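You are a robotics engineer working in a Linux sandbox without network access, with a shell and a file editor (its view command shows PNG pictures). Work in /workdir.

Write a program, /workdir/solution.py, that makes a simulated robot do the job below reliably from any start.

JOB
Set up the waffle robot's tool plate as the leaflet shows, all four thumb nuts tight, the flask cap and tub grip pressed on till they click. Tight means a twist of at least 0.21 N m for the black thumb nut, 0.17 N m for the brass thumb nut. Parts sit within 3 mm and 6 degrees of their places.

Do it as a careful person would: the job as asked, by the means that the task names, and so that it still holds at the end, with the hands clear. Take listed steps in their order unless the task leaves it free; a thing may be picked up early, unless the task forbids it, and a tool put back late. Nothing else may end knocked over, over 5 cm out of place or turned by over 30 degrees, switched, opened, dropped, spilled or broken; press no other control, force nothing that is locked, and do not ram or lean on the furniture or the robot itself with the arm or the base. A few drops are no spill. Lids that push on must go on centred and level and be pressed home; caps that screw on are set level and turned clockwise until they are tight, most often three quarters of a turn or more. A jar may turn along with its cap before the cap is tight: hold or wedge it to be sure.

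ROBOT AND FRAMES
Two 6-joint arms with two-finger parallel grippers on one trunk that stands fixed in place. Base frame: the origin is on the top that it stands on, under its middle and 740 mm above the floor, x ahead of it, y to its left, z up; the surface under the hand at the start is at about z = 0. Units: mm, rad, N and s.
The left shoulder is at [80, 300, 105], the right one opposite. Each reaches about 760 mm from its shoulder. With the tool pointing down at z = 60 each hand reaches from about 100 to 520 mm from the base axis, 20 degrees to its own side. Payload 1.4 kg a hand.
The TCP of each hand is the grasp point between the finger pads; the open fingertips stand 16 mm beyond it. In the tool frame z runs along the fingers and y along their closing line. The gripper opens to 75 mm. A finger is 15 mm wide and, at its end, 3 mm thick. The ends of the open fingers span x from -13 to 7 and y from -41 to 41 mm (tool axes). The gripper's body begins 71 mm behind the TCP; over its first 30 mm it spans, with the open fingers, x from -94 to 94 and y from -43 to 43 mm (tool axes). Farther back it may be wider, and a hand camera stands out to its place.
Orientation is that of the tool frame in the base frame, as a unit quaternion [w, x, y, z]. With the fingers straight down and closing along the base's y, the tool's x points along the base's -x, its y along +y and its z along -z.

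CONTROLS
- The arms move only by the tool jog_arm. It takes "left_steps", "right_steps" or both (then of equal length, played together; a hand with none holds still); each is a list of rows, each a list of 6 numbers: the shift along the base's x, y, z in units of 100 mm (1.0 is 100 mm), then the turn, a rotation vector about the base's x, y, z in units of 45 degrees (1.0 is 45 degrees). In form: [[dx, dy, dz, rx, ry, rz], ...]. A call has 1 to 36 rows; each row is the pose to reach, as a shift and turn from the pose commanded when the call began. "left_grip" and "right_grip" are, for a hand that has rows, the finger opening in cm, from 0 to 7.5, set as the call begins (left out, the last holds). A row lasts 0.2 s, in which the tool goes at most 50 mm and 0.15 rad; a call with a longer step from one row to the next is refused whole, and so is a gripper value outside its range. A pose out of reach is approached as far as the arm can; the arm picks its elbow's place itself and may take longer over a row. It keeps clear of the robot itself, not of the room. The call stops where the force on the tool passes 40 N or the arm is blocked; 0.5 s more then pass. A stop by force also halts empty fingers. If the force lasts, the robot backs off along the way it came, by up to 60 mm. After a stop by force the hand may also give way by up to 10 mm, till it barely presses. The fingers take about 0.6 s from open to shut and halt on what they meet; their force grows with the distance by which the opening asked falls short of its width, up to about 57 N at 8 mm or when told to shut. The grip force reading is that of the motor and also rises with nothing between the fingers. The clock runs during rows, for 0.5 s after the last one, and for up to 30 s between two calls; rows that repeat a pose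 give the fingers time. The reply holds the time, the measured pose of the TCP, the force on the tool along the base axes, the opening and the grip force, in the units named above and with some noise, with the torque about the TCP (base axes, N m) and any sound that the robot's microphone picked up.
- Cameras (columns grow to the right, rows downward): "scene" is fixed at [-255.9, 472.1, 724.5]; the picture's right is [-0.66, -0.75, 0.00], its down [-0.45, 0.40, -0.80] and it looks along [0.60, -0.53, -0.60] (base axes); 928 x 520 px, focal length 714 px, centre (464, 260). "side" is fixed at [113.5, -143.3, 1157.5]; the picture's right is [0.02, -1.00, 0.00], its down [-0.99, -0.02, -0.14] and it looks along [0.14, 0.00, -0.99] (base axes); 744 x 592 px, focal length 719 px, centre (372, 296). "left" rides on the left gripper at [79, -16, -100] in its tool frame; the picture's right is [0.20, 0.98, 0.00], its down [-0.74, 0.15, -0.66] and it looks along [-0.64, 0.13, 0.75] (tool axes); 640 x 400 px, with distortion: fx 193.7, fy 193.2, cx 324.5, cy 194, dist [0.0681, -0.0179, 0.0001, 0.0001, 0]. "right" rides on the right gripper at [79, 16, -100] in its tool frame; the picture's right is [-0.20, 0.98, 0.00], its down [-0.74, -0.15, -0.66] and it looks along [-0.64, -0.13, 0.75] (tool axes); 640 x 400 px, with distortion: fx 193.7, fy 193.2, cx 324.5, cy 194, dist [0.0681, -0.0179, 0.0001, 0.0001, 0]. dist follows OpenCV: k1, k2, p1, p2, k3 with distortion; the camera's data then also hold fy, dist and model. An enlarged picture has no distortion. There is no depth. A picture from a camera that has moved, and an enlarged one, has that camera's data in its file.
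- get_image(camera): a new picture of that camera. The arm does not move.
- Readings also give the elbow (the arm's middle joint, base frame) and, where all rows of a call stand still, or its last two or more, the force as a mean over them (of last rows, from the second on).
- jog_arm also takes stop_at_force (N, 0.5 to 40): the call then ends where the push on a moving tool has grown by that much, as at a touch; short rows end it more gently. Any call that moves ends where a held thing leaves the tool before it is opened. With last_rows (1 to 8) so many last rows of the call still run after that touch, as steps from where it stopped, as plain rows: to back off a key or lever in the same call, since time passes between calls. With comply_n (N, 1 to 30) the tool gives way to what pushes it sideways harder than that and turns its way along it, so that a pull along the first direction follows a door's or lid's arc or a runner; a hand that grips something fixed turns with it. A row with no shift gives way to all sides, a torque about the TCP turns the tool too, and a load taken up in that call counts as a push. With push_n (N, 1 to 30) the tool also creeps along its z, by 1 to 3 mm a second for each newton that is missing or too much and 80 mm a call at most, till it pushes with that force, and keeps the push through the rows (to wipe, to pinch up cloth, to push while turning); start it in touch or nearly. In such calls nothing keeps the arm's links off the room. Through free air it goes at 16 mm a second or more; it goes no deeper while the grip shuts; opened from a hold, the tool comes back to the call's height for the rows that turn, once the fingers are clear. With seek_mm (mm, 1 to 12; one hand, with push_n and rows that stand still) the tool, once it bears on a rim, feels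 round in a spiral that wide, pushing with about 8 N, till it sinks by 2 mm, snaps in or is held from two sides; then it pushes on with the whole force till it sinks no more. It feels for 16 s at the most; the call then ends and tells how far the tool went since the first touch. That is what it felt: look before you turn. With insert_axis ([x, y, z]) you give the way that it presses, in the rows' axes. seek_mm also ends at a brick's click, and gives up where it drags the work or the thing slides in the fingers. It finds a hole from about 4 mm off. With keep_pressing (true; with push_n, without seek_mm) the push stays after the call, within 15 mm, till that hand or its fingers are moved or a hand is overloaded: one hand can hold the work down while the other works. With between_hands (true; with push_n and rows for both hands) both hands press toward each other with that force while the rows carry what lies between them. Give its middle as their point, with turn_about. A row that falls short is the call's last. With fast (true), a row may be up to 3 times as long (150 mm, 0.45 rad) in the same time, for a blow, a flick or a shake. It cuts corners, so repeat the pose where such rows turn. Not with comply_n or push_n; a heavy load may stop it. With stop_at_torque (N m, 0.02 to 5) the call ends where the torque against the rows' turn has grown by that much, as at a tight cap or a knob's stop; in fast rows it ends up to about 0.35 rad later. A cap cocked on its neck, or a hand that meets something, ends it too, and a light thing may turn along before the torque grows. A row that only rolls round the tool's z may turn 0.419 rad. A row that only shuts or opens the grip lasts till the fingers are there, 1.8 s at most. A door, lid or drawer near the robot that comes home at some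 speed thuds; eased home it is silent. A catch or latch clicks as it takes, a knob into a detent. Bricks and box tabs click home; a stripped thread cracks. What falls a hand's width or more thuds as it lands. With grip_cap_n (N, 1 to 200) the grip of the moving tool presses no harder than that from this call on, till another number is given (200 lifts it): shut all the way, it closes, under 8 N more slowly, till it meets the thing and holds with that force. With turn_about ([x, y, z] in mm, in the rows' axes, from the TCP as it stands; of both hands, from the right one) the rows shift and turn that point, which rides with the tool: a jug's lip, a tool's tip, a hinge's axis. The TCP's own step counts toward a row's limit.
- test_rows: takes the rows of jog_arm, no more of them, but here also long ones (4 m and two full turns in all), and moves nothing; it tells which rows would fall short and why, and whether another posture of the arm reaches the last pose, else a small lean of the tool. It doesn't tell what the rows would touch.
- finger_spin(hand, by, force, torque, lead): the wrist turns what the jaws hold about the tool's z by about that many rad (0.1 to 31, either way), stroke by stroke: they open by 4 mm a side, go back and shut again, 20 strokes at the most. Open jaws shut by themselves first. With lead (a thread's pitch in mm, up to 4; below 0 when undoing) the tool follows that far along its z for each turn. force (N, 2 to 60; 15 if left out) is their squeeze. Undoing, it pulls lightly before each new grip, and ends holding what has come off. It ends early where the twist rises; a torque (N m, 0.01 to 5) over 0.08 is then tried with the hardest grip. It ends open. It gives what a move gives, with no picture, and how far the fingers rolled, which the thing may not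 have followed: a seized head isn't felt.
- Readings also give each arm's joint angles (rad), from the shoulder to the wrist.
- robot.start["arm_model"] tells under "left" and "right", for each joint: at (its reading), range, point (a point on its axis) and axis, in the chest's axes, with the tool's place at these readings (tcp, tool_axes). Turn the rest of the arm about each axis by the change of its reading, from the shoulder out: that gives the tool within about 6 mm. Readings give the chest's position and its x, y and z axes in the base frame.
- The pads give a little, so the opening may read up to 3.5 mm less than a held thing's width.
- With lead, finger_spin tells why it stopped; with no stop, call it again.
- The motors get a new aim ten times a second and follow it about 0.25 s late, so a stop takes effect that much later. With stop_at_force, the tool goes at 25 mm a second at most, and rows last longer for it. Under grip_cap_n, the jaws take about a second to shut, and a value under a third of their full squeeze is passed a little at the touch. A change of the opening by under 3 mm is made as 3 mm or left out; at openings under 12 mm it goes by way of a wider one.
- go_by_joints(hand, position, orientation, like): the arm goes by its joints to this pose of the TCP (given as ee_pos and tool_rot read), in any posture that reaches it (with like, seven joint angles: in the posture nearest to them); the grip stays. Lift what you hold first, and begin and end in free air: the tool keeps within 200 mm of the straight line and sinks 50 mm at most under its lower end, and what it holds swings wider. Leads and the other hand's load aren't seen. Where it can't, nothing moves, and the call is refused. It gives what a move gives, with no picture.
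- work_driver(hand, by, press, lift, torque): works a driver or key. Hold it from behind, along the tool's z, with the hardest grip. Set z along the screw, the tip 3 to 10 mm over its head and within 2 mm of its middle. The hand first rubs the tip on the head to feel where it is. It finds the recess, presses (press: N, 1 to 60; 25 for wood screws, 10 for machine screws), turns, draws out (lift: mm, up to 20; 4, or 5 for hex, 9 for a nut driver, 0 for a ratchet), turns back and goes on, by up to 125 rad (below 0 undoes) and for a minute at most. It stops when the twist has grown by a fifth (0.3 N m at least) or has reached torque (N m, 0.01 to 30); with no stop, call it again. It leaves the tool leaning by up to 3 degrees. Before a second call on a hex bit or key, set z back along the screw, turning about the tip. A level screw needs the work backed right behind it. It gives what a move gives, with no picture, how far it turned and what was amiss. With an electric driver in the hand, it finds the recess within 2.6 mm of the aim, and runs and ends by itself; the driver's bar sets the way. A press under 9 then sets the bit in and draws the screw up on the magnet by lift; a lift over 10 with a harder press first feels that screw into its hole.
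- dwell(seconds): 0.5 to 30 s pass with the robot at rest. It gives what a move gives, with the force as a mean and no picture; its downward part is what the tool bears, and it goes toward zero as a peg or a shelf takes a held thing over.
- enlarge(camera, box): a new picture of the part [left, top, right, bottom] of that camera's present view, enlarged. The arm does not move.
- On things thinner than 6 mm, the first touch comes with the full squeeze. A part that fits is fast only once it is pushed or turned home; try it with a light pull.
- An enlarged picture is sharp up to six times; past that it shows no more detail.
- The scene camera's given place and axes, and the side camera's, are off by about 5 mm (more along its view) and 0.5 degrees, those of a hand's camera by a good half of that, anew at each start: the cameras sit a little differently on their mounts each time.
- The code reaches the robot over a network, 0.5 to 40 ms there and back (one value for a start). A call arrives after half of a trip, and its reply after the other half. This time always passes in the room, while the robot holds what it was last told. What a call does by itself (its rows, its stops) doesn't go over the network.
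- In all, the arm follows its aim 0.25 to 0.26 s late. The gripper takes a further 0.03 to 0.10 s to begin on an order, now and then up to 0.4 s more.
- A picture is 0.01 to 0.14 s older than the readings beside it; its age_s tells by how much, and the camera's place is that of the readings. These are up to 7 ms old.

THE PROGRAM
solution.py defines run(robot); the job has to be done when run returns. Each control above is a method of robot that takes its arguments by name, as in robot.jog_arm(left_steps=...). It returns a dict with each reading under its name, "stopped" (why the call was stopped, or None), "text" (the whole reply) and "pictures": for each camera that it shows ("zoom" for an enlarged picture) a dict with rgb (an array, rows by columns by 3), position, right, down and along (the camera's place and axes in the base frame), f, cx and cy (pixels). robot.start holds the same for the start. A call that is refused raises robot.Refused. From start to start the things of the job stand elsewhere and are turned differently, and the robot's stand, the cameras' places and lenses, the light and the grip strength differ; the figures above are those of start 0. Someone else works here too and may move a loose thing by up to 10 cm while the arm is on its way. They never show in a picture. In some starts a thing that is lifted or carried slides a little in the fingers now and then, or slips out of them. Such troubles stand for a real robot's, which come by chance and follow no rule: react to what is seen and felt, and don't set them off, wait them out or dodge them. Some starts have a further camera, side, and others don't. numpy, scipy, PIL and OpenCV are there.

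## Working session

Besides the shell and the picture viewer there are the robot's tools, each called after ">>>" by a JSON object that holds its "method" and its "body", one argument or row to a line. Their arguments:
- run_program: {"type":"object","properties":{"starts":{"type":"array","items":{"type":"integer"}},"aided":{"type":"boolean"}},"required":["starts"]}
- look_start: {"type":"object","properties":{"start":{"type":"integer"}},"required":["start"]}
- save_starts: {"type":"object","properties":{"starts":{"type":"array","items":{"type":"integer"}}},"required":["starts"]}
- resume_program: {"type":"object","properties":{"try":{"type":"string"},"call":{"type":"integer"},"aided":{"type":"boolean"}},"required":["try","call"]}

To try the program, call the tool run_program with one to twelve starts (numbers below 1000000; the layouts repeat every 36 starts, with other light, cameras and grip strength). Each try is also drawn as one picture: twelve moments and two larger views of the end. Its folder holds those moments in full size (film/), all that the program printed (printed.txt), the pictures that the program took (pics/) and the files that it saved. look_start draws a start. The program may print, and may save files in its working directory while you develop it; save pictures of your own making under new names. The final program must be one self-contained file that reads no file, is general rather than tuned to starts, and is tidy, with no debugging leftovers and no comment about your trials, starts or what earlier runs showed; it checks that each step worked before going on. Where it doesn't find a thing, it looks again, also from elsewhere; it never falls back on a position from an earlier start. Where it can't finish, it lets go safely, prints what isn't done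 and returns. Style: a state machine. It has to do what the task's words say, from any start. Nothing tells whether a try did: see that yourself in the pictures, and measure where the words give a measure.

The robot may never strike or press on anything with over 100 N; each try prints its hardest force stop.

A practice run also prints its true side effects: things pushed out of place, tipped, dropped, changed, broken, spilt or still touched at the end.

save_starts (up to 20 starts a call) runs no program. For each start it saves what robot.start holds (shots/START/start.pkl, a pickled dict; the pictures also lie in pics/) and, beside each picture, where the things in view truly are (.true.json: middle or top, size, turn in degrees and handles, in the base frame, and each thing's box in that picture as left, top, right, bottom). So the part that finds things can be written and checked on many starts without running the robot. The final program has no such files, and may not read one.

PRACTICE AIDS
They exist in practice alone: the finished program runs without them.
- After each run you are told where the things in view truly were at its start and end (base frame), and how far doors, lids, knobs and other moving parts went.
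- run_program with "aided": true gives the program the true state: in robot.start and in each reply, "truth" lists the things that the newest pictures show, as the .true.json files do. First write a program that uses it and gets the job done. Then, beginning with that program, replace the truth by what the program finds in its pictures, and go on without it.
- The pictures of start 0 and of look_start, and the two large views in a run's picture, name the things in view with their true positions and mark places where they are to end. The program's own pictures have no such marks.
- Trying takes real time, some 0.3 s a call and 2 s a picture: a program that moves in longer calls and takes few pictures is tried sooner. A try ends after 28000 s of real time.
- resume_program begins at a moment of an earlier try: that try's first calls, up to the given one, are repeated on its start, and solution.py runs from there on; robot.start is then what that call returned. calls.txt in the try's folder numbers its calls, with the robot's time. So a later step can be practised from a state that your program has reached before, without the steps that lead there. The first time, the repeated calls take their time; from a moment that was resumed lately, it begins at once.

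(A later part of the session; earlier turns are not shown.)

```bash
cd /workdir; cat dev/cfg.json; ls src tmp | head -150; diff tmp/src_058/f_world2.py src/f_world2.py
```

```text
{"keep":0,"resume":["058_start153/s0370_choose.pkl","058_start153/s0410_choose.pkl","058_start149/s0518_choose.pkl"],"steps":3}
src:
__pycache__
a_geometry.py
b_kinematics.py
c_shapes.py
d_views.py
e_parts.py
f_world.py
f_world2.py
g_finder.py
g_hunt.py
h_planner.py
i_rig.py
j_job.py

tmp:
a.jpg
a.png
ats.py
b.png
bp.py
built.py
chk.py
cover.py
cover2.py
devsol.py
e.py
e1.py
e2.py
e60.py
e61.py
e62.py
e63.py
e64.py
e65.py
e66.py
f1.pkl
f2.pkl
fallback_042.py
fit0.pkl
fit1.pkl
fr.png
fr.py
fr2.py
fr3.py
fr_left.pkl
fr_right.pkl
fv_right.pkl
g.py
gripv.pkl
h14.txt
hand_0.pkl
hand_14.pkl
ins.py
jointfit.py
k.py
l.py
l.txt
l2.txt
lay.py
layouts.pkl
leaf.png
leaf.py
lg.sh
m.png
m.py
mc.py
mc2.py
mcreg.py
mem.py
mem2.py
miss.py
mnt.py
mnt2.py
mont.py
o.jpg
o.png
o2.jpg
orb2.py
orbit.py
p.py
p0.txt
p1.txt
pa.txt
paint.py
paint0.pkl
paint1.pkl
paint2.py
pb.txt
presses.py
q.py
r.py
s1.py
s_look.py
sc.pkl
sc.py
sc2.py
self.pkl
self1.py
self2.pkl
self2.py
self3.pkl
self3.py
skw.py
slides.py
sm.sh
src_023
src_026
src_027
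src_032
src_042
src_049
src_053
src_055
src_058
st.py
st_scene_a.npy
st_scene_b.npy
st_side_a.npy
st_side_b.npy
sup.py
sv_0.pkl
sv_1.pkl
sv_10.pkl
sv_11.pkl
sv_12.pkl
sv_13.pkl
sv_2.pkl
sv_3.pkl
sv_4.pkl
sv_5.pkl
sv_6.pkl
sv_7.pkl
sv_8.pkl
sv_9.pkl
t.py
t1.py
t149.py
t153.py
t2.py
t3.py
t84.py
t90.py
t91.py
tubfit.py
tubfit2.py
tubfit3.py
tubp.pkl
tubv.pkl
tw.py
50,52d49
<             for side in (1, -1):
<                 (x0, y0), (x1, y1) = self._cells(np.array([(15, 300 * side - 105), (105, 300 * side + 105)]))
<                 np.maximum(heights[x0:x1, y0:y1], 14, out=heights[x0:x1, y0:y1])
```

```bash
cd /workdir; cat src/f_world2.py; wc -l src/*.py
```

```text
from f_world import *

# ----------------------------------------------------------------------------------- terrain

FINGER_PROFILE = np.array([(15.8, -6, 2.7), (0, -20, 5.5), (-12, -30, 7.6), (-24, -40, 12.5),
                           (-33, -50, 16), (-54, -60, 25)])  # z, back edge, thickness


def finger_points():
    """Points on a finger whose pad is at y = 0."""
    levels = np.r_[np.arange(15.8, -13, -4.0), np.arange(-18, -55, -6.0)]
    back, thick = (np.interp(-levels, -FINGER_PROFILE[:, 0], FINGER_PROFILE[:, i]) for i in (1, 2))
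    points = [(x, y, z) for z, rear, out in zip(levels, back, thick)
              for x, y in ((6, 0), (6, out), (-4, out), ((rear - 4) / 2, out), (rear, out / 2), (rear, 0))]
    return np.array(points + [(1, 0, 15.8), (1, 2.7, 15.8)])


FINGER_POINTS = finger_points()
BODY_POINTS = np.vstack([
    grid(np.linspace(-93, 8, 7), np.linspace(-48, 48, 7), [-62]),
    grid([-93], np.linspace(-42, 42, 7), [-49]), grid([-72], np.linspace(-42, 42, 7), [-44]),
    grid([25, 45, 65], [-20, 0, 20], [-100]), grid([76, 92], np.linspace(-32, 32, 5), [-95]),
    grid([104], np.linspace(-32, 32, 5), [-115]),
    [(-44 + r * np.cos(a), r * np.sin(a), z) for a in np.arange(16) * np.pi / 8
     for r, z in ((45, -100), (95, -140))]])


def fingers_at(opening):
    points = FINGER_POINTS + Y * opening / 2
    return np.r_[points, points * (1, -1, 1)]


def outline_points(shape):
    """Points on a shape that stand for it when its way is checked."""
    return np.vstack([shape.creases[::4, :3], shape.flanks[::2, :3], shape.wires[::2, :3], *shape.solids])


class Terrain:
    """The height of everything on the table, widened by a narrow and by a broad margin."""
    CORNER, SIZE = np.array([-400.0, -1000.0]), (1300, 2000)

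    def __init__(self, things, room=True):
        self.things = things
        heights = np.zeros(self.SIZE, np.float32)
        if room:
            heights[int(770 - self.CORNER[0]):] = 600
            for x, y, radius, height in ((0, 0, 58, 75), (-25, 0, 45, 600), (60, 300, 52, 190),
                                         (60, -300, 52, 190)):
                cv2.circle(heights, self._cells(np.array([x, y]))[::-1].tolist(), radius, height, -1)
        for shape, pose in things:
            for corners, planes in zip(shape.solids, shape.planes):
                self._add(heights, apply(pose, corners), planes @ inv(pose))
        self.bare = heights
        self.narrow, self.broad = (
            cv2.dilate(heights, cv2.getStructuringElement(cv2.MORPH_ELLIPSE, (size, size)))
            for size in (5, 19))

    def including(self, body):
        return Terrain([*self.things, (body.kind.shape, body.local)])

    @classmethod
    def _cells(cls, points):
        cells = (points[..., :2] + (0.5 - cls.CORNER).astype(np.float32)).astype(np.int32)
        return np.clip(cells, 0, np.array(cls.SIZE, np.int32) - 1)

    def _add(self, heights, corners, planes):
        cells = self._cells(corners)
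        low, high = cells.min(0), cells.max(0) + 1
        inside = np.zeros(high - low, np.uint8)
        cv2.fillConvexPoly(inside, cv2.convexHull(cells[:, ::-1] - low[::-1]), 1)
        x, y = (np.arange(a, b) + offset for a, b, offset in zip(low, high, self.CORNER))
        top = np.full(inside.shape, corners[:, 2].max())
        for a, b, c, d in planes[planes[:, 2] > 0.3]:
            top = np.minimum(top, -(a * x[:, None] + b * y + d) / c)
        patch = heights[low[0]:high[0], low[1]:high[1]]
        np.maximum(patch, top * inside, out=patch, casting='unsafe')

    @classmethod
    def under(cls, heights, poses, points):
        """Points that ride with each of the poses: their own heights and those beneath them."""
        placed = (np.c_[points, np.ones(len(points))].astype(np.float32)
                  @ np.swapaxes(poses[..., :3, :], -1, -2).astype(np.float32))
        cells = cls._cells(placed)
        return placed[..., 2], heights[cells[..., 0], cells[..., 1]]

    @classmethod
    def gap(cls, heights, poses, points):
        return np.subtract(*cls.under(heights, poses, points)).min(-1)

    def admits(self, tools, openings):
        """Whether the hand can come straight down to these poses."""
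        free = self.gap(self.broad, tools, BODY_POINTS) > 4
        for opening in np.unique(openings):
            chosen = free & (openings == opening)
            free[chosen] = self.gap(self.narrow, tools[chosen], fingers_at(opening)) > 1.1
        return free


def tallest(bodies):
    return max((np.vstack(body.kind.shape.solids)[:, 2].max() for body in bodies), default=0.0)


def terrain_of(world, but=()):
    return Terrain([(body.kind.shape, body.local) for body in world.found()
                    if not body.hand and body not in but])
    90 src/a_geometry.py
    87 src/b_kinematics.py
   367 src/c_shapes.py
   277 src/d_views.py
   197 src/e_parts.py
   369 src/f_world.py
   105 src/f_world2.py
   261 src/g_finder.py
   117 src/g_hunt.py
   339 src/h_planner.py
   281 src/i_rig.py
   538 src/j_job.py
  3028 total
```

```bash
cd /workdir; cp tmp/src_058/f_world2.py src/f_world2.py; echo '{"keep":0}' > dev/cfg.json; cat src/h_planner.py
```

```text
from g_hunt import *

# ----------------------------------------------------------------------------------- planner


@dataclass
class Move:
    """One pick and the placing that follows it."""
    hand: str
    grasp: np.ndarray  # the tool's pose in the part's frame
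    centre: np.ndarray
    width: float
    twin: np.ndarray  # the symmetry by which the part is taken
    skew: np.ndarray  # by how much the fingers meet it askew
    opening: float  # with which they come down on it
    target: np.ndarray  # where the part is set down; for a final move, the symmetry at its goal
    final: bool


SQUARE = np.zeros(2)
SKEWS = np.array([(0, 10), (10, 0), (0, 20), (20, 0), (30, 0), (40, 0)]) * DEG


def skewed(tools, centres, skew):
    """Tool poses turned about the centres by a skew: round the upright, and so that one finger dips."""
    if not skew.any() or not len(tools):
        return tools
    turns = Rotation.from_rotvec(skew[0] * Z + skew[1] * unit(np.cross(tools[..., :3, 1], Z))).as_matrix()
    turned = tools.copy()
    turned[..., :3, :] = turns @ tools[..., :3, :]
    turned[..., :3, 3] += centres[..., :3] - (turns @ centres[..., :3, None])[..., 0]
    return turned


def approach_opening(width, room=14):
    return np.minimum(width + room, OPEN)


def release_opening(width):
    return width + 5


class Grasps:
    """All the ways to hold one kind of part."""

    def __init__(self, kind):
        self.kind, rows = kind, []
        for pinch, side, angle, less in itertools.product(kind.pinches, (1, -1), range(0, 360, 10),
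                                                          (0, 2, 4)):
            closing = pinch.axis * side
            along = rot(closing * angle * DEG) @ (Y if closing[2] else -Z)
            origin = pinch.centre + along * (pinch.depth - less - FINGER_PROFILE[0, 0])
            if side > 0 or kind.folds == 1 or closing[2]:
                rows.append((frame(np.c_[np.cross(closing, along), closing, along], origin),
                             (*pinch.centre, 1), pinch.width, pinch.cost + 0.3 * less))
        self.tools, self.centres, self.widths, self.costs = map(np.array, zip(*rows))
        self._clear = {}

    def clear_of_part(self, pose):
        """Which grasps come from above and past the part itself, as it lies at a pose."""
        key = self.kind.stance_index(pose)
        if key not in self._clear:
            level = shift(z=100) @ self.kind.stances[key]
            tools, terrain = level @ self.tools, Terrain([(self.kind.shape, level)], room=False)
            clear = (tools[:, 2, 2] < -np.cos(62 * DEG)) & (abs(tools[:, 2, 1]) < 0.5)
            for openings in (approach_opening(self.widths), self.widths + 10):
                clear[clear] = terrain.admits(tools[clear], openings[clear])
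            self._clear[key] = clear
        return self._clear[key]

    def rate(self, world, terrain, poses, rise, openings, spare=1.5 * DEG, skew=SQUARE):
        """What it costs each hand to use each grasp at each pose: [pose, hand, grasp]."""
        costs = np.full((len(poses), 2, len(self.tools)), np.inf)
        at, grasp = np.nonzero([self.clear_of_part(pose) for pose in poses])
        tools = skewed(poses[at] @ self.tools[grasp], (poses[at] @ self.centres[grasp, :, None])[..., 0], skew)
        tilt = np.arccos(np.clip(-tools[:, 2, 2], -1, 1))
        own = self.costs[grasp] + 2.5 * tilt ** 2 + 0.3 * tilt
        spares = np.array([np.minimum(*(world.solve(hand, shift(z=height) @ tools)[1]
                                        for height in (0, rise))) for hand in SIDES])
        palms = tools[:, :2] @ (-44, 0, -70, 1)
        inner = np.array([norm(palms - shoulder(hand)[:2]) for hand in SIDES])
        usable = (spares > spare) & (tilt < 65 * DEG)
        for hand, pose in world.shunned:
            alike = (tools[:, :3, :3] * pose[:3, :3]).sum((1, 2)) > 1 + 2 * np.cos(15 * DEG)
            usable[list(SIDES).index(hand)] &= ~alike | (norm(tools[:, :3, 3] - pose[:3, 3]) > 12)
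        tried = usable.any(0)
        tried[tried] = terrain.admits(tools[tried], openings[grasp[tried]])
        for i in range(2):
            good = usable[i] & tried
            strain = 2 * np.exp(-spares[i, good] / (4 * DEG)) + 4 * ramp(inner[i, good], 190, 130)
            costs[at[good], i, grasp[good]] = own[good] + strain
        return costs


def stopovers(world, kind, rests, terrain, count=120):
    """Free places on the table or the plate where a part can be set down and taken anew."""
    random = np.random.default_rng(0)
    points = outline_points(kind.shape)
    for rest in rests:
        wanted = count if kind.folds or abs(rest[2, 2]) < 0.9 else count // 8
        draws = random.uniform((130, -480, -np.pi), (480, 480, np.pi), (12 * wanted, 3))
        draws[::2, 1] /= 3
        draws = draws[abs(draws[:, 1] - world.named('plate')[0].local[1, 3]) < 520]
        middle = apply(rest, kind.shape.middle)
        poses = np.array([shift(x, y) @ turn(Z, yaw) @ shift(*-middle[:2]) @ rest for x, y, yaw in draws])
        floor = terrain.under(terrain.bare, poses, points)[1].min(1)
        ceiling = terrain.under(terrain.broad, poses, points)[1].max(1)
        poses[:, 2, 3] += floor
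        yield from poses[(ceiling - floor < 1) & ((floor < 1) | (abs(floor - PLATE_TOP) < 1))][:wanted]


def toppling(kind, pose):
    """A pose a little nearer to upside down, from which a part falls onto its side by itself."""
    leant = about(apply(pose, kind.shape.middle), np.r_[0, 0, 0, 12 * DEG * np.cross(Z, pose[:3, 2])]) @ pose
    return shift(z=lowest(kind.shape, pose) - lowest(kind.shape, leant)) @ leant


REGRASP_COST = 5.0


@dataclass
class Picks:
    """The ways to take a body where it lies."""
    costs: np.ndarray  # [twin, hand, grasp]
    skew: np.ndarray
    openings: np.ndarray


def rate_picks(world, body, grasps, terrain):
    """The ways to take a body squarely, or else with little room, or else askew."""
    twins = body.local @ body.kind.symmetries
    for room in (14, 6):
        openings = approach_opening(grasps.widths, room)
        costs = grasps.rate(world, terrain, twins, 10, openings)
        if np.isfinite(costs).any():
            return Picks(costs, SQUARE, openings)
    around = terrain.including(body)
    for skew in (side * skew for skew in SKEWS for side in (1, -1)):
        openings = approach_opening(grasps.widths, 14 + 50 * abs(skew[0]))
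        costs = grasps.rate(world, around, twins, 5, openings, 0.5 * DEG, skew)
        for closing in np.linspace(openings, grasps.widths, 5)[1:-1]:
            if np.isfinite(costs).any():
                costs = np.maximum(costs, grasps.rate(world, terrain, twins, 5, closing, 0.5 * DEG, skew))
        if np.isfinite(costs).any():
            break
    return Picks(costs, skew, openings)


def rate_stays(world, grasps, terrain, stops):
    """Each stopover in all its symmetries, and what it costs to leave a part or take it there."""
    turned = (np.reshape(stops, (-1, 1, 4, 4)) @ grasps.kind.symmetries).reshape(-1, 4, 4)
    return turned, grasps.rate(world, terrain, turned, 15, approach_opening(grasps.widths), 4 * DEG)


def cheapest_move(grasps, picks, targets, placings, finals=0):
    """The best pick and placing with one grasp, or None. So many of the first targets are final."""
    totals = picks.costs + placings.min(0, initial=np.inf)
    if not np.isfinite(totals).any():
        return None
    twin, hand, grasp = np.unravel_index(totals.argmin(), totals.shape)
    target = placings[:, hand, grasp].argmin()
    return Move(list(SIDES)[hand], grasps.tools[grasp], grasps.centres[grasp], grasps.widths[grasp],
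                grasps.kind.symmetries[twin], picks.skew, picks.openings[grasp], targets[target],
                target < finals)


def plan_move(world, body, grasps, step, goal, but=()):
    """The first move of the cheapest way to bring a body to its goal, or None."""
    kind, terrain = body.kind, terrain_of(world, but=[body, *but])
    twins, picks = kind.symmetries, rate_picks(world, body, grasps, terrain)
    ends = grasps.rate(world, terrain, goal @ twins, step.travel + 8, release_opening(grasps.widths),
                       3 * DEG)
    tilt = np.arccos(np.clip(-grasps.tools[:, 2, 2], -1, 1))
    ends += 6 * tilt ** 2 + step.clicks * (24 * tilt ** 2 + 15 * (tilt > 25 * DEG))
    targets, placings = twins, ends
    ideal = picks.costs.min() + ends.min()
    if not np.isfinite(ideal):
        return None
    if picks.skew.any() or (picks.costs.min(0) + ends.min(0)).min() > ideal + REGRASP_COST:
        way = kind.rest_index(body.local)
        rests = [rest for i, rest in enumerate(kind.rests) if i == way or rest[2, 2] > (0.9, -0.5)[way > 0]]
        stops = np.array(list(stopovers(world, kind, rests, terrain)))
        turned, takes = rate_stays(world, grasps, terrain, stops)
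        stays = takes
        if body.local[2, 2] < -0.8:
            turned, stays = rate_stays(world, grasps, terrain, [toppling(kind, stop) for stop in stops])
        targets = np.r_[targets, turned]
        for _ in range(3):
            onward = (takes + placings.min(0)).reshape(len(stops), -1).min(1) + REGRASP_COST
            onward += 0.05 * stops[:, 2, 3]
            placings = np.r_[ends, stays + np.repeat(onward, len(twins))[:, None, None]]
        if picks.skew.any():
            placings[:len(twins)] = np.inf
    return cheapest_move(grasps, picks, targets, placings, len(twins))


def plan_aside(world, body, grasps):
    """A move that sets a body down on the table, well away from where it lies and from the rest."""
    kind, terrain = body.kind, terrain_of(world, but=[body])
    stops = np.array(list(stopovers(world, kind, [kind.rests[kind.rest_index(body.local)]], terrain)))
    middles = stops @ (*kind.shape.middle, 1)
    others = np.array([apply(other.local, other.kind.shape.middle) for other in world.found()])
    crowding = ramp(norm((middles[:, None, :3] - others)[..., :2]).min(1), 130, 50)
    free = (world.floor(middles[:, :3]) == 0) & (norm(middles[:, :2] - body.local[:2, 3]) > 130)
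    turned, stays = rate_stays(world, grasps, terrain, stops[free])
    stays += 6 * np.repeat(crowding[free], len(kind.symmetries))[:, None, None]
    return cheapest_move(grasps, rate_picks(world, body, grasps, terrain), turned, stays)


def in_the_way(world, body, grasps, step, goal):
    """The loose parts that keep a body from being taken or from being set in its place."""
    ends = np.vstack([apply(pose, outline_points(body.kind.shape)[::10]) for pose in (body.local, goal)])
    corners = {other: apply(other.local, np.vstack(other.kind.shape.solids))
               for other in world.loose_parts() if other.local is not None and other is not body}
    gaps = {other: norm((points[:, None] - ends)[..., :2]).min() for other, points in corners.items()}
    near = sorted((other for other in gaps if gaps[other] < 120), key=gaps.get)[:4]
    for count in range(1, len(near) + 1):
        if plan_move(world, body, grasps, step, goal, near[:count]):
            return near[:count][::-1]
    return []


FORK = 10.0  # the opening with which a part is pushed
FORKS = grid(range(-30, 31, 10), range(-40, 41, 10), (0, 180)) * DEG  # the tool's lean, cant and roll


def forks_behind(body, terrain, bearing):
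    """Tool poses from which the fingers, a little open, push a part along a bearing."""
    kind, tips, ahead = body.kind, fingers_at(FORK), rot(Z * bearing) @ X
    middle = apply(body.local, Z * np.mean(kind.core[2:]))
    tools = np.array([shift(*middle) @ turn(Z, bearing) @ turn(Y, lean) @ turn(X, cant) @ turn(Z, roll)
                      @ FINGERS_DOWN @ shift(z=-8) for lean, cant, roll in FORKS])
    tools[:, 2, 3] += lowest(kind.shape, body.local) + 3 - terrain.under(terrain.bare, tools, tips)[0].min(1)
    for _ in range(int(kind.shape.radius + 10)):
        tools[terrain.gap(terrain.narrow, shift(*3 * ahead) @ tools, tips) < 1.2, :3, 3] -= 2 * ahead
    return tools


def plan_shoves(world, body, grasps):
    """Ways to push a part to where it can be gripped, the best first: hand, tool's poses and shift."""
    kind, openings, shoves = body.kind, np.full(len(FORKS), FORK), []
    everything, others = terrain_of(world), terrain_of(world, but=[body])

    def free_at(tools, terrain):
        spares = [world.solve(hand, np.array([tools, shift(z=15) @ tools]))[1].min(0) for hand in SIDES]
        return terrain.admits(tools, openings) & (np.array(spares) > 2 * DEG)

    for bearing in np.arange(0, 360, 15) * DEG:
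        tools, ahead = forks_behind(body, everything, bearing), rot(Z * bearing) @ X
        behind = np.logical_and.accumulate([free_at(shift(*-back * ahead) @ tools, everything)
                                            for back in range(0, 181, 15)])[::3]
        for length in range(10, 101, 10):
            there = shift(*(length - 6) * ahead) @ body.local
            behind &= free_at(shift(*length * ahead) @ tools, others)
            if not behind.any() or abs(others.gap(others.bare, there, outline_points(kind.shape))) > 2:
                break
            if length in (40, 70, 100):
                cost = length / 40 + grasps.rate(world, others, there @ kind.symmetries, 15,
                                                 approach_opening(grasps.widths)).min()
                for back, hand, fork in np.argwhere(behind & np.isfinite(cost)):
                    poses = [shift(*s * ahead) @ tools[fork] for s in np.linspace(-45 * back, length, 12)]
                    shoves.append((cost - back / 10 + 4 * norm(FORKS[fork, :2]) ** 2,
                                   list(SIDES)[hand], np.array(poses), length * ahead))
    return [shove[1:] for shove in sorted(shoves, key=lambda shove: shove[0])]


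def plan_stroke(world, body, seat):
    """The hand, and the tool's poses on a nut, for the longest clockwise stroke on it."""
    pinch = body.kind.pinches[0]
    grasp = shift(z=pinch.centre[2] - pinch.depth + FINGER_PROFILE[0, 0] + 0.5) @ FINGERS_DOWN
    grasps = np.array([turn(Z, -angle * DEG) @ grasp for angle in range(0, 720, 5)])
    tools = shift(*seat) @ grasps
    free = terrain_of(world, but=[body]).admits(tools, np.full(len(tools), pinch.width + 12))
    strokes = []
    for hand in SIDES:
        good = free & (np.minimum(*(world.solve(hand, shift(z=z) @ tools)[1] for z in (0, 25))) > 5 * DEG)
        for fits, run in itertools.groupby(range(len(tools)), good.__getitem__):
            strokes.append((hand, grasps[list(run) if fits else []]))
    return max(strokes, key=lambda stroke: len(stroke[1]))


def raised(world, hand, tools, heights):
    """Tool poses lifted by each of the heights and leant outward as far as the arm needs it.

    Gives the poses, their joint readings and whether they are in reach, as [pose, height].
    """
    outward = unit((tools[:, :3, 3] - shoulder(hand)) * (1, 1, 0))
    leans = np.cross(outward, Z)[:, None] * (np.arange(0, 70, 2) * DEG)[:, None]
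    turns = Rotation.from_rotvec(leans.reshape(-1, 3)).as_matrix().reshape(len(tools), 1, -1, 3, 3)
    poses = np.tile(tools[:, None, None], (1, len(heights), turns.shape[2], 1, 1))
    poses[..., :3, :3] = turns @ poses[..., :3, :3]
    poses[..., 2, 3] += np.array(heights)[:, None]
    joints, spare = world.solve(hand, poses)
    good = spare >= np.clip(world.solve(hand, tools)[1], 0, 1.5 * DEG)[:, None, None] - 1e-6
    first = (*np.indices(good.shape[:2]), np.where(good.any(2), good.argmax(2), spare.argmax(2)))
    return poses[first], joints[first], good.any(2)


def plan_lookouts(world, point, used):
    """Hands and their joint readings by how well they show a point, away from the eyes already used."""
    arms, wrists = ((-25, 12), (-10, 5), (5, -5), (20, -20), (35, -42)), ((0, 0), (20, -90), (-20, 90))
    postures = [(hand, posture(hand, (yaw, *arm, pitch, *wrist))) for hand, yaw, arm, pitch, wrist
                in itertools.product(SIDES, range(-80, 91, 10), arms, (-6, -25), wrists)]
    tools = np.array([tool_pose(hand, joints) for hand, joints in postures])
    cameras = tools @ np.array([camera_mount(hand) for hand, _ in postures])
    eyes = cameras[:, :3, 3]
    seen = np.einsum('nab,na->nb', cameras[:, :3, :3], point - eyes)
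    costs = 250 * norm(unit(seen) - unit(np.array([0, -0.2, 1]))) + abs(norm(seen) - 260)
    costs += 250 * sum(ramp(norm(eyes - eye), 170, 40) for eye in used)
    heights = np.maximum(terrain_of(world).broad, 100)
    costs[Terrain.gap(heights, tools, np.r_[BODY_POINTS, fingers_at(OPEN)]) < 30] = np.inf
    return [postures[i] for i in np.argsort(costs) if np.isfinite(costs[i])]


def swung(body):
    """Points, in the tool's frame, that a held part may take up if it swings between the fingers."""
    points = apply(body.local, outline_points(body.kind.shape))
    angles = np.linspace(-body.sway, body.sway, 2 * round(body.sway / (30 * DEG)) + 1)
    return np.vstack([apply(about(PADS, np.r_[0, 0, 0, angle * Y]), points) for angle in angles])


def plan_way(world, hand, goal, opening, floor=0.0):
    """Joint readings that take the hand and its load over everything to the goal readings."""
    start = world.joints[hand]
    line = np.linspace(start, goal, int(max(abs(goal - start) * (30, 30, 25, 20, 20, 11))) + 2)
    tools = np.array([world.tool(hand, joints) for joints in line])
    loads = [swung(body) for body in world.found() if body.hand == hand]
    points = np.vstack([BODY_POINTS, fingers_at(opening)[::3], *loads])
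    poses, joints, in_reach = raised(world, hand, tools, np.arange(0, 330, 10))
    joints += (line - world.solve(hand, tools)[0])[:, None]
    terrain = terrain_of(world)
    floor = max(floor, PLATE_TOP, min(tallest(world.missing()), 140))
    blocked = terrain.gap(np.maximum(terrain.broad, floor), poses, points) < 14
    levels = np.arange(blocked.shape[1])
    needs = np.minimum((blocked * (levels + 1)).max(1), (in_reach * levels).max(1))
    index = np.arange(len(line))
    chosen = (needs - np.maximum(abs(index[:, None] - index) - 1, 0)).max(1)
    chosen = np.minimum(chosen, (in_reach * levels).max(1))
    return np.r_[joints[0, :chosen[0]], joints[index, chosen], joints[-1, :chosen[-1]][::-1]]
```

```bash
cd /workdir; cat src/j_job.py
```

```text
from i_rig import *

# --------------------------------------------------------------------------------------- job

# Postures (of the right arm, in degrees) from which the hand's camera looks down on the table.
LOOKOUTS = ((25, 0, -10, -6, 20, -90), (15, 10, -20, -6, -20, 90), (-30, 0, -10, -6, -20, 90),
            (5, -14, 0, -6, 0, 0))
MORE_LOOKOUTS = ((55, 10, -20, -6, 0, 0), (-20, 15, -25, -6, 0, 0), (-65, 0, -10, -6, 0, 0),
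                 (-60, 0, -10, -6, -20, 90), (50, 0, -10, -6, -20, 90), (50, 0, -10, -6, 20, -90),
                 (-60, 0, -10, -6, 20, -90), (20, 20, -30, -6, 0, 0), (-20, 10, -20, -6, -20, 90))
# A part goes into a tight pocket heel first, is drawn back against its wall and then let down.
HEEL_FIRST = ((2.5, 6, 7), (2.5, 0.5, 7), (-1.5, 0.5, 7), (-1, 0, 0))
MOST_TRIES, MOST_MISHAPS, MOST_PROBES = 12, 10, 16
TABLE_POINTS = AREA[20:-10:10, 35:-35:10].reshape(-1, 3) + 10 * Z


def corners_of(shape, pose, margin):
    points = apply(pose, np.vstack(shape.solids))
    return (points[:, None] + margin * np.r_[np.eye(3), -np.eye(3)]).reshape(-1, 3)


class Job:
    """The state machine. Each state is a method that returns the next one."""

    def __init__(self, robot):
        self.rig = Rig(robot)
        self.world = self.rig.world
        self.done, self.audited = {}, False
        self.grasps = {kind: Grasps(kind) for kind in KINDS.values() if kind.pinches}
        self.body = self.hand = self.move = self.stroke = self.taken_at = self.view = None
        self.tries = self.surveys = self.mishaps = self.reseats = self.probes = self.strokes = 0
        self.hover, self.drags = 0.0, []
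        self.places = PLACES  # all but those where a guess has come to nothing

    def run(self):
        state = self.survey
        while state:
            try:
                state = state()
            except Slipped:
                state = self.lose_load
            except (Blocked, self.rig.robot.Refused):
                self.mishaps += 1
                state = self.back_off if self.mishaps < MOST_MISHAPS + 4 else self.abandon

    # -- what the states share

    @property
    def steps(self):
        return [step for step in STEPS if step not in self.done]

    @property
    def step(self):
        return self.steps[0]

    @property
    def base(self):
        return self.world.named(self.step.base)[0]

    def goal(self, step=None):
        step = step or self.step
        return self.world.named(step.base)[0].local @ shift(*step.seat)

    def target(self):
        """Where the present move is to leave the part."""
        return self.goal() @ self.move.target if self.move.final else self.move.target

    def grasp_pose(self, height=0.0):
        """The tool's pose in the grasp, shifted so that from this height it meets a leaning part squarely."""
        pose, move = self.body.local, self.move
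        lean = self.body.kind.upright(pose)[:2] * min(height, 25)
        return shift(*lean) @ skewed(pose @ move.grasp, pose @ move.centre, move.skew)

    def placing_pose(self, height):
        """The tool's pose with the part so high over its target."""
        return shift(z=height) @ self.target() @ inv(self.body.local)

    def heeling_pose(self, ahead, height, degrees):
        """The tool's pose with the part's toe raised, and its heel so far ahead of and over its place."""
        raising = about(-self.step.heel * Y, np.r_[0, 0, 0, degrees * DEG * X])
        return self.target() @ shift(0, ahead, height) @ raising @ inv(self.body.local)

    def can_place(self):
        """Whether the part can still be set down, as it now sits between the fingers."""
        tool, terrain = self.placing_pose(0), terrain_of(self.world)
        return (self.world.solve(self.hand, tool)[1] > 0
                and terrain.gap(terrain.bare, tool, np.r_[BODY_POINTS, fingers_at(self.move.width + 3)]) > -1)

    def height(self):
        return (self.world.pose(self.body) - self.target())[2, 3]

    def placed(self, height=0.0):
        """Whether the part is in its place, or at most so high over it. A click outweighs the sight."""
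        body = self.body
        if body.clicked:
            return self.near_seat(body, self.step)
        return body.kind.sits(body.local, self.goal(), height + min(0.25 * (self.tries - 1), 1))

    def near_seat(self, body, step):
        if body.local is None or self.world.named(step.base)[0].local is None:
            return False
        return body.kind.mismatch(body.local, self.goal(step))[0] < 10

    def plan(self, planner, *terms):
        """Finds a move for the part whose two ends the robot says it can reach."""
        world, body = self.world, self.body
        for _ in range(30):
            self.move = planner(world, body, self.grasps[body.kind], *terms)
            if not self.move:
                break
            self.hand, body.local = self.move.hand, body.local @ self.move.twin
            ends = self.grasp_pose(), self.target() @ self.move.grasp
            barred = [(self.hand, pose) for pose in ends if not self.rig.reaches(self.hand, pose)]
            if not barred:
                return True
            world.shunned += barred
        return False

    def on_nut(self):
        """The tool's poses in a stroke on the nut."""
        return shift(*self.goal()[:2, 3], self.body.local[2, 3]) @ self.stroke

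    def turn_back(self):
        """Lets go of the nut, returns to the stroke's start and sees how far down it is."""
        poses, tool = self.on_nut(), self.world.tool(self.hand)
        nearest = norm(rotvec(inv(tool) @ poses)).argmin()
        self.rig.trace(self.hand, poses[nearest::-1], 8, 0.38, opening=self.body.kind.core[0] + 12, fast=True)
        self.world.loosen(self.body, spread(0.05, 0.4, 0.05, 0))
        self.world.jostle(self.goal()[:3, 3])
        self.inspect()

    def ease_back(self, pose):
        """Turns a tight nut back from a tool pose until what it has dragged along is straight again."""
        for angle in np.array([3, 5, 6.5, 8]) * DEG:
            back = about(self.goal()[:3, 3], np.r_[0, 0, 0, angle * Z])
            self.rig.glide(self.hand, back @ pose, touching=True)
            if self.rig.reply[self.hand + '_moment'][2] < -0.14:
                break

    def view_from(self, camera, points=TABLE_POINTS):
        """A sharp view of as many of the points as a camera sees well."""
        if camera not in SIDES:
            return self.rig.look(camera, points, 1.25 * norm(self.rig.lenses[camera]['position'] - 330 * X))
        local = apply(inv(self.world.tool(camera) @ self.world.mount(camera)), points)
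        return self.rig.look(camera, points[(norm(local) < 570) & (local[:, 1] < 0.4 * local[:, 2])], 500)

    def look_round(self, camera, bar):
        """Looks for all missing parts. From the second survey on, they may lie any way."""
        view = self.view_from(camera)
        if view:
            scan(self.world, view, bar)
            for body in self.world.missing():
                if self.surveys > 1 and not body.kind.fixed and (body.lead is None or body.clue):
                    guess = Hunt(self.world, body).add(view, self.places)
                    if guess and guess.support > body.kind.plain and guess.evidence > body.clue:
                        body.lead, body.clue = guess.pose, guess.evidence

    def hunt_for(self, body):
        """Looks from several sides round the place from which a part has gone."""
        likely = [body.lead]
        if self.steps and body.kind.name == self.step.part and self.base.local is not None:
            likely.append(shift(z=self.step.bearing) @ self.goal())
        hunt = Hunt(self.world, body, likely)
        point = middle = apply(body.lead, body.kind.shape.middle)
        for _ in range(7):
            hand = self.rig.look_out(point, [view.eye for view in hunt.views])
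            view = self.view_from(hand, TABLE_POINTS[norm((TABLE_POINTS - point)[:, :2]) < 230])
            if view:
                self.world.observe(view)
                guess = hunt.add(view, PLACES[norm((PLACES - middle)[:, :2]) < 230])
                if guess and guess.certain:
                    hunt.enter(view, guess.pose)
                    break
                point = apply(guess.pose, body.kind.shape.middle) if guess else middle
        if body.clue and body.local is None:
            self.places = self.places[norm((self.places - middle)[:, :2]) > 60]
        body.lead, body.clue = None, 0.0

    def inspect(self, *more, margin=14):
        """Takes a close picture of the part. Tells how well it shows, or 0 if it is not there."""
        body = self.body
        points = [corners_of(body.kind.shape, pose, margin) for pose in (self.world.pose(body), *more)]
        self.view = self.rig.look(self.hand, np.vstack(points))
        support = self.world.observe(self.view).get(body, 0.0) if self.view else 0.0
        body.sure |= support >= body.kind.support
        return support * (support >= body.kind.support)

    def let_go(self):
        """Opens the fingers a little and lifts them off the part."""
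        self.rig.open(self.hand, release_opening(self.move.width))
        self.rig.rise(self.hand, 28, touching=True)

    def lose_sight(self):
        self.world.forget(self.body)
        return self.search

    # -- the states

    def survey(self):
        rig, world = self.rig, self.world
        self.surveys += 1
        for hand in SIDES:
            rig.park(hand)
        for camera in rig.fixed_cameras:
            self.look_round(camera, 1.4)
        for lookouts, bar in ((LOOKOUTS, 1.4), (MORE_LOOKOUTS, 1.3)):
            for hand in SIDES:
                for count, lookout in enumerate(lookouts):
                    if world.missing() or self.surveys == 1 and lookouts is LOOKOUTS and count < 3:
                        rig.swing(hand, posture(hand, lookout))
                        self.look_round(hand, bar)
        return self.choose

    def search(self):
        for body in self.world.missing():
            if body.lead is not None:
                self.hunt_for(body)
        return self.choose

    def choose(self):
        """Plans the next move of the leaflet's first step that is not done, or is done no longer."""
        world = self.world
        for body in world.found():
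            if body.misses >= 2 + body.fitted and not body.kind.fixed and not body.pinned:
                world.forget(body)
        if any(body.lead is not None for body in world.missing()):
            return self.search
        for step, body in list(self.done.items()):
            body.fitted = self.near_seat(body, step)
            body.pinned = body.fitted and any(step.part in other.pins for other in self.done)
            if not body.fitted:
                del self.done[step]
        if not self.steps:
            return self.finish if self.audited else self.audit
        bodies = [body for body in world.named(self.step.part) if body.local is not None and not body.fitted]
        if not bodies or self.base.local is None:
            return self.survey if self.surveys < 4 else self.finish
        self.tries += 1
        if self.tries > MOST_TRIES or self.mishaps >= MOST_MISHAPS:
            return self.finish
        bodies.sort(key=lambda body: norm((body.local - self.goal())[:2, 3]) * (body is not self.body))
        for self.body in bodies:
            if self.step.lead and self.placed(self.step.bearing):
                return self.reach_nut
            if self.placed() and self.body.clicked == self.step.clicks and not self.body.doubted:
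                return self.check
            if self.plan(plan_move, self.step, self.goal()):
                return self.approach
        return self.clear_way if self.body.hunted else self.lose_sight()

    def clear_way(self):
        """Sets aside a loose part that is in the way."""
        body = self.body
        for self.body in in_the_way(self.world, body, self.grasps[body.kind], self.step, self.goal()):
            if self.plan(plan_aside):
                return self.approach
        self.body = body
        return self.shove

    def shove(self):
        """Pushes a part that cannot be gripped where it lies to a better place."""
        rig, body, planned = self.rig, self.body, self.body.local
        for self.hand, poses, way in plan_shoves(self.world, body, self.grasps[body.kind])[:200]:
            if rig.reaches(self.hand, *poses) and rig.reaches(self.hand, poses[0]):
                break
        else:
            self.tries += 2
            return self.lose_sight()
        rig.travel(self.hand, poses[0], 40, tallest(self.world.loose_parts()))
        rig.open(self.hand, FORK)
        self.inspect(margin=40)
        poses = shift(*(body.local - planned)[:2, 3]) @ poses
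        rig.descend(self.hand, poses[0], 0)
        rig.trace(self.hand, poses, 5, touching=True)
        rig.trace(self.hand, poses[::-1], touching=True)
        rig.rise(self.hand, 40, touching=True)
        body.local = shift(*way) @ body.local
        return self.lose_sight()

    def approach(self):
        """Comes down on the part in stages, looking each time whether it still lies as planned."""
        rig, hand, body, planned = self.rig, self.hand, self.body, self.body.local
        floor = tallest(self.world.loose_parts())
        top = apply(body.local, np.vstack(body.kind.shape.solids))[:, 2].max()
        low = np.clip(top + 25 - self.grasp_pose()[2, 3], 30, 60)
        high = max(floor + 32 - self.grasp_pose()[2, 3], low)
        rig.travel(hand, self.grasp_pose(high), high, floor)
        rig.open(hand, self.move.opening)
        self.world.loosen(body, spread(0.3, 0, 0, 0.5))
        supports = []
        for height, margin in ((high, 60), (low, 14), (10, 14))[int(high < low + 25):]:
            if height < high:
                rig.descend(hand, self.grasp_pose(height), height)
            supports.append(self.inspect(margin=margin))
            if not supports[-1]:
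                return self.lose_sight()
            if (body.kind.reversible or body.hunted) and height < high:
                body.local = right_way_round(self.world, self.view, body)
            distance, angle = body.kind.mismatch(body.local, planned)
            if distance > 6 or angle > 6 * DEG:
                return self.choose
        if body.hunted or max(supports) >= body.kind.plain:
            return self.grasp
        rig.rise(hand, 28)
        return self.lose_sight()

    def grasp(self):
        rig, hand, body, move = self.rig, self.hand, self.body, self.move
        rig.settle(hand, shift(z=4) @ self.grasp_pose(4), 0.8)
        rig.glide(hand, self.grasp_pose(), touching=True)
        rig.shut(hand, body.kind.squeeze)
        if not move.width - 4.5 < rig.gap(hand) < move.width + 2 + 30 * norm(move.skew):
            rig.open(hand, move.opening)
            rig.rise(hand, 28, touching=True)
            return self.lose_sight()
        tool = self.taken_at = self.world.tool(hand)
        pose, centre = body.local, (body.local @ move.centre)[:3]
        closing = (pose @ move.grasp)[:3, 1]
        squeezed = np.r_[tool[:3, 1] * ((tool[:3, 3] - centre) @ tool[:3, 1]), np.cross(closing, tool[:3, 1])]
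        doubt = np.r_[0.4, 0.3, 0.3, np.array([0.6, 1, 0.6]) * DEG + norm(move.skew) / 2]
        self.world.take(body, hand, about(centre, squeezed) @ pose, doubt)
        body.width, self.probes = move.width, 0
        rig.rise(hand, 8)
        self.inspect()
        return self.carry

    def carry(self):
        travel = self.step.travel if self.move.final else 0
        self.rig.travel(self.hand, self.placing_pose(travel + 5), 8)
        self.world.loosen(self.body, spread(0.15, 0.15, 0.3, 0.3))
        if not self.inspect(self.target()):
            self.world.loosen(self.body, np.r_[4, 0.5, 4, 2 * DEG, 12 * DEG, 2 * DEG])
            if not self.inspect(margin=30):
                return self.put_back
        if not self.can_place():
            return self.put_back
        self.hover = travel + 2
        return self.align if self.move.final else self.set_down

    def set_down(self):
        self.rig.glide(self.hand, self.placing_pose(4))
        self.rig.glide(self.hand, self.placing_pose(-0.5), 2, touching=True)
        return self.release

    def put_back(self):
        """Sets the part down where it was taken, feeling for the touch, as it may hang any way."""
        rig, world, hand, body = self.rig, self.world, self.hand, self.body
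        sunk = world.floor(self.taken_at[:3, 3]) - lowest(body.kind.shape, self.taken_at @ body.local)
        tool = shift(z=max(sunk, 0)) @ self.taken_at
        body.sway = 90 * DEG
        above = 10 + world.floor(tool[:3, 3]) - apply(tool, swung(body))[:, 2].min()
        rig.travel(hand, tool, above)
        for height in np.linspace(above, 0, int(above / 8) + 2)[1:]:
            rig.descend(hand, tool, height, touching=True)
            if (world.tool(hand) - tool)[2, 3] > height + 8:
                body.fell = True
                break
        self.move.final = False
        return self.release

    def align(self):
        """Holds the part just over its seat, by sight."""
        self.probes += 1
        if self.probes > MOST_PROBES or not self.can_place():
            return self.put_back
        for _ in range(3):
            self.rig.glide(self.hand, self.placing_pose(self.hover), touching=self.hover < self.step.travel)
            self.inspect(self.target())
            error = twist_between(self.world.pose(self.body), self.target())
            if norm(error[:2]) < 0.8 and norm(error[3:]) < DEG:
                break
        return self.insert

    def insert(self):
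        """Lowers the part. If it stands on a rim, the next try goes a little to one side."""
        rig, hand, step = self.rig, self.hand, self.step
        radius, angle = 0.45 * np.sqrt(max(self.probes - 2, 0)), 2.4 * self.probes
        aside = shift(radius * np.cos(angle), radius * np.sin(angle))
        end, seated = step.bearing - 2, step.bearing + (0.9 + 0.1 * self.probes if step.lead else 2)
        rig.clicked = False
        if step.heel:
            rig.trace(hand, [aside @ self.heeling_pose(*each) for each in HEEL_FIRST], 1.5, 0.03, touching=True)
        for height in np.r_[np.arange(self.hover - 7, end + 3, -6), end]:
            rig.glide(hand, aside @ self.placing_pose(height), 3, touching=True)
            if step.clicks and rig.clicked:
                break
            if self.height() > (max(height + 2.8, seated) if height > end else seated):
                self.world.jostle(self.goal()[:3, 3])
                self.hover = min(self.height() + 3.5, step.travel + 2)
                return self.align
        self.world.jostle(self.goal()[:3, 3])
        return self.press if step.clicks else self.release

    def press(self):
        """Pushes harder and harder until the click, making up for how the arm gives way sideways."""
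        rig, hand = self.rig, self.hand
        start = aim = self.world.tool(hand)
        for _ in range(6):
            if not rig.clicked:
                drift = twist_between(self.world.tool(hand), start) * (1, 1, 0, 1, 1, 0)
                aim = shift(z=-3) @ nudged(aim, drift)
                rig.glide(hand, aim, 2, touching=True)
        rig.glide(hand, self.placing_pose(self.height()), 3, touching=True)
        if rig.clicked:
            self.body.clicked = True
            return self.release
        self.hover = self.step.travel + 2
        return self.align

    def release(self):
        world, body = self.world, self.body
        if self.move.final:
            height = self.step.bearing if self.step.lead else 0
            world.put(body, shift(z=height) @ self.target(), spread(0.6, 0.9, 0.9, 1), self.base)
        else:
            world.put(body, world.settled(body.kind, world.pose(body)), spread(1.5, 0.1, 0.1, 2))
        self.let_go()
        body.fell |= self.probes > MOST_PROBES
        if not self.inspect() or body.fell:
            return self.lose_sight()
        return self.check if self.move.final and not self.step.lead else self.choose

    def reach_nut(self):
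        rig, body = self.rig, self.body
        self.hand, self.stroke = plan_stroke(self.world, body, self.goal()[:3, 3])
        rig.travel(self.hand, self.on_nut()[0], 25)
        rig.open(self.hand, body.kind.core[0] + 12)
        self.inspect()
        rig.settle(self.hand, self.on_nut()[0], 1.5)
        self.strokes, self.drags = 0, []
        return self.run_down

    def run_down(self):
        """One stroke with a light grip, which ends where the nut begins to bear."""
        rig, hand, body = self.rig, self.hand, self.body
        self.strokes += 1
        if self.strokes > 20 or (body.local - self.goal())[2, 3] < -3:
            rig.rise(hand, 28, touching=True)
            return self.lose_sight()
        drops = np.arange(len(self.stroke)) * self.step.lead / 72
        poses = [shift(z=-drop) @ pose for drop, pose in zip(drops, self.on_nut())]
        free = rig.trace(hand, poses, 8, 0.38, touching=True, opening=0, grip_cap_n=26, stop_at_torque=0.1,
                         fast=True)
        drag = rig.reply[hand + '_moment'][2]
        if free:
            body.local = shift(z=-drops[-1]) @ body.local
            self.drags.append(drag)
        self.turn_back()
        return self.run_down if free and drag < np.median(self.drags) + 0.1 else self.tighten

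    def tighten(self):
        """Turns the nut in small steps with a firm grip until the twist is well over its mark."""
        rig, hand, twists = self.rig, self.hand, [0, 0]
        rig.shut(hand, self.body.kind.squeeze)
        for pose in self.on_nut()[1:15]:
            rig.glide(hand, pose, touching=True)
            twists.append(rig.reply[hand + '_moment'][2] - np.median(self.drags or [0.1]))
            if min(twists[-2:]) > max(1.5 * self.step.twist, 0.28):
                break
        if min(twists[-2:]) < 1.25 * self.step.twist:
            self.turn_back()
            return self.run_down
        if self.base.kind.play:
            self.ease_back(pose)
        rig.open(hand, self.body.kind.core[0] + 12)
        rig.rise(hand, 28)
        self.world.jostle(self.goal()[:3, 3])
        self.inspect()
        return self.check

    def check(self):
        body = self.body
        if body.kind.name == 'clamp' and self.placed(2) and self.reseats < 3:
            askew = body.local[:3, 2] @ self.goal()[:3, 2] < np.cos(1.8 * DEG)
            if (askew or (body.local - self.goal())[2, 3] > 1) and self.plan(plan_aside):
                return self.reseat
        if not self.placed():
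            return self.choose
        twins = body.local @ body.kind.symmetries
        body.local = twins[norm(rotvec(inv(self.goal()) @ twins)).argmin()]
        body.fitted, self.tries, self.world.shunned = True, 0, []
        self.done[self.step] = body
        return self.choose

    def reseat(self):
        """A clamp that sits askew or high lies on a skewer that is not home. Both are set in anew."""
        self.reseats += 1
        for step in [step for step in self.done if step.part == 'skewer']:
            skewer = self.done.pop(step)
            skewer.fitted, skewer.doubted = False, True
        return self.approach

    def audit(self):
        """Looks the whole plate over once more."""
        plate = self.world.named('plate')[0].local
        points = apply(plate, grid(range(-170, 171, 20), range(-100, 101, 20), (0, 110)))
        self.audited = True
        for along in (-100, 0, 100):
            view = self.view_from(self.rig.look_out(apply(plate, (along, 0, 40))), points)
            if view:
                self.world.observe(view)
        return self.choose

    def lose_load(self):
        self.world.forget(self.body)
        self.rig.open(self.hand, OPEN)
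        self.rig.rise(self.hand, 30, touching=True)
        return self.search

    def back_off(self):
        """After an unforeseen touch or a refused move, goes up and takes stock."""
        hand = self.rig.moving
        if hand == self.hand:
            self.world.shunned.append((hand, self.rig.goal))
        self.rig.rise(hand, 30, touching=True)
        if self.rig.load(hand):
            return self.put_back
        self.look_round(hand, 1.4)
        return self.choose

    def finish(self):
        for hand in SIDES:
            self.rig.park(hand)
        return self.report

    def abandon(self):
        """When the arms can no longer be led, lets go where they are."""
        still = {f'{hand}_steps': [[0] * 6] * 4 for hand in SIDES}
        self.rig.robot.jog_arm(left_grip=OPEN / 10, right_grip=OPEN / 10, **still)
        return self.report

    def report(self):
        undone = ', '.join(step.label for step in self.steps)
        print(f'Not done: {undone}.' if undone else 'The plate is set up.')


def run(robot):
    Job(robot).run()
```

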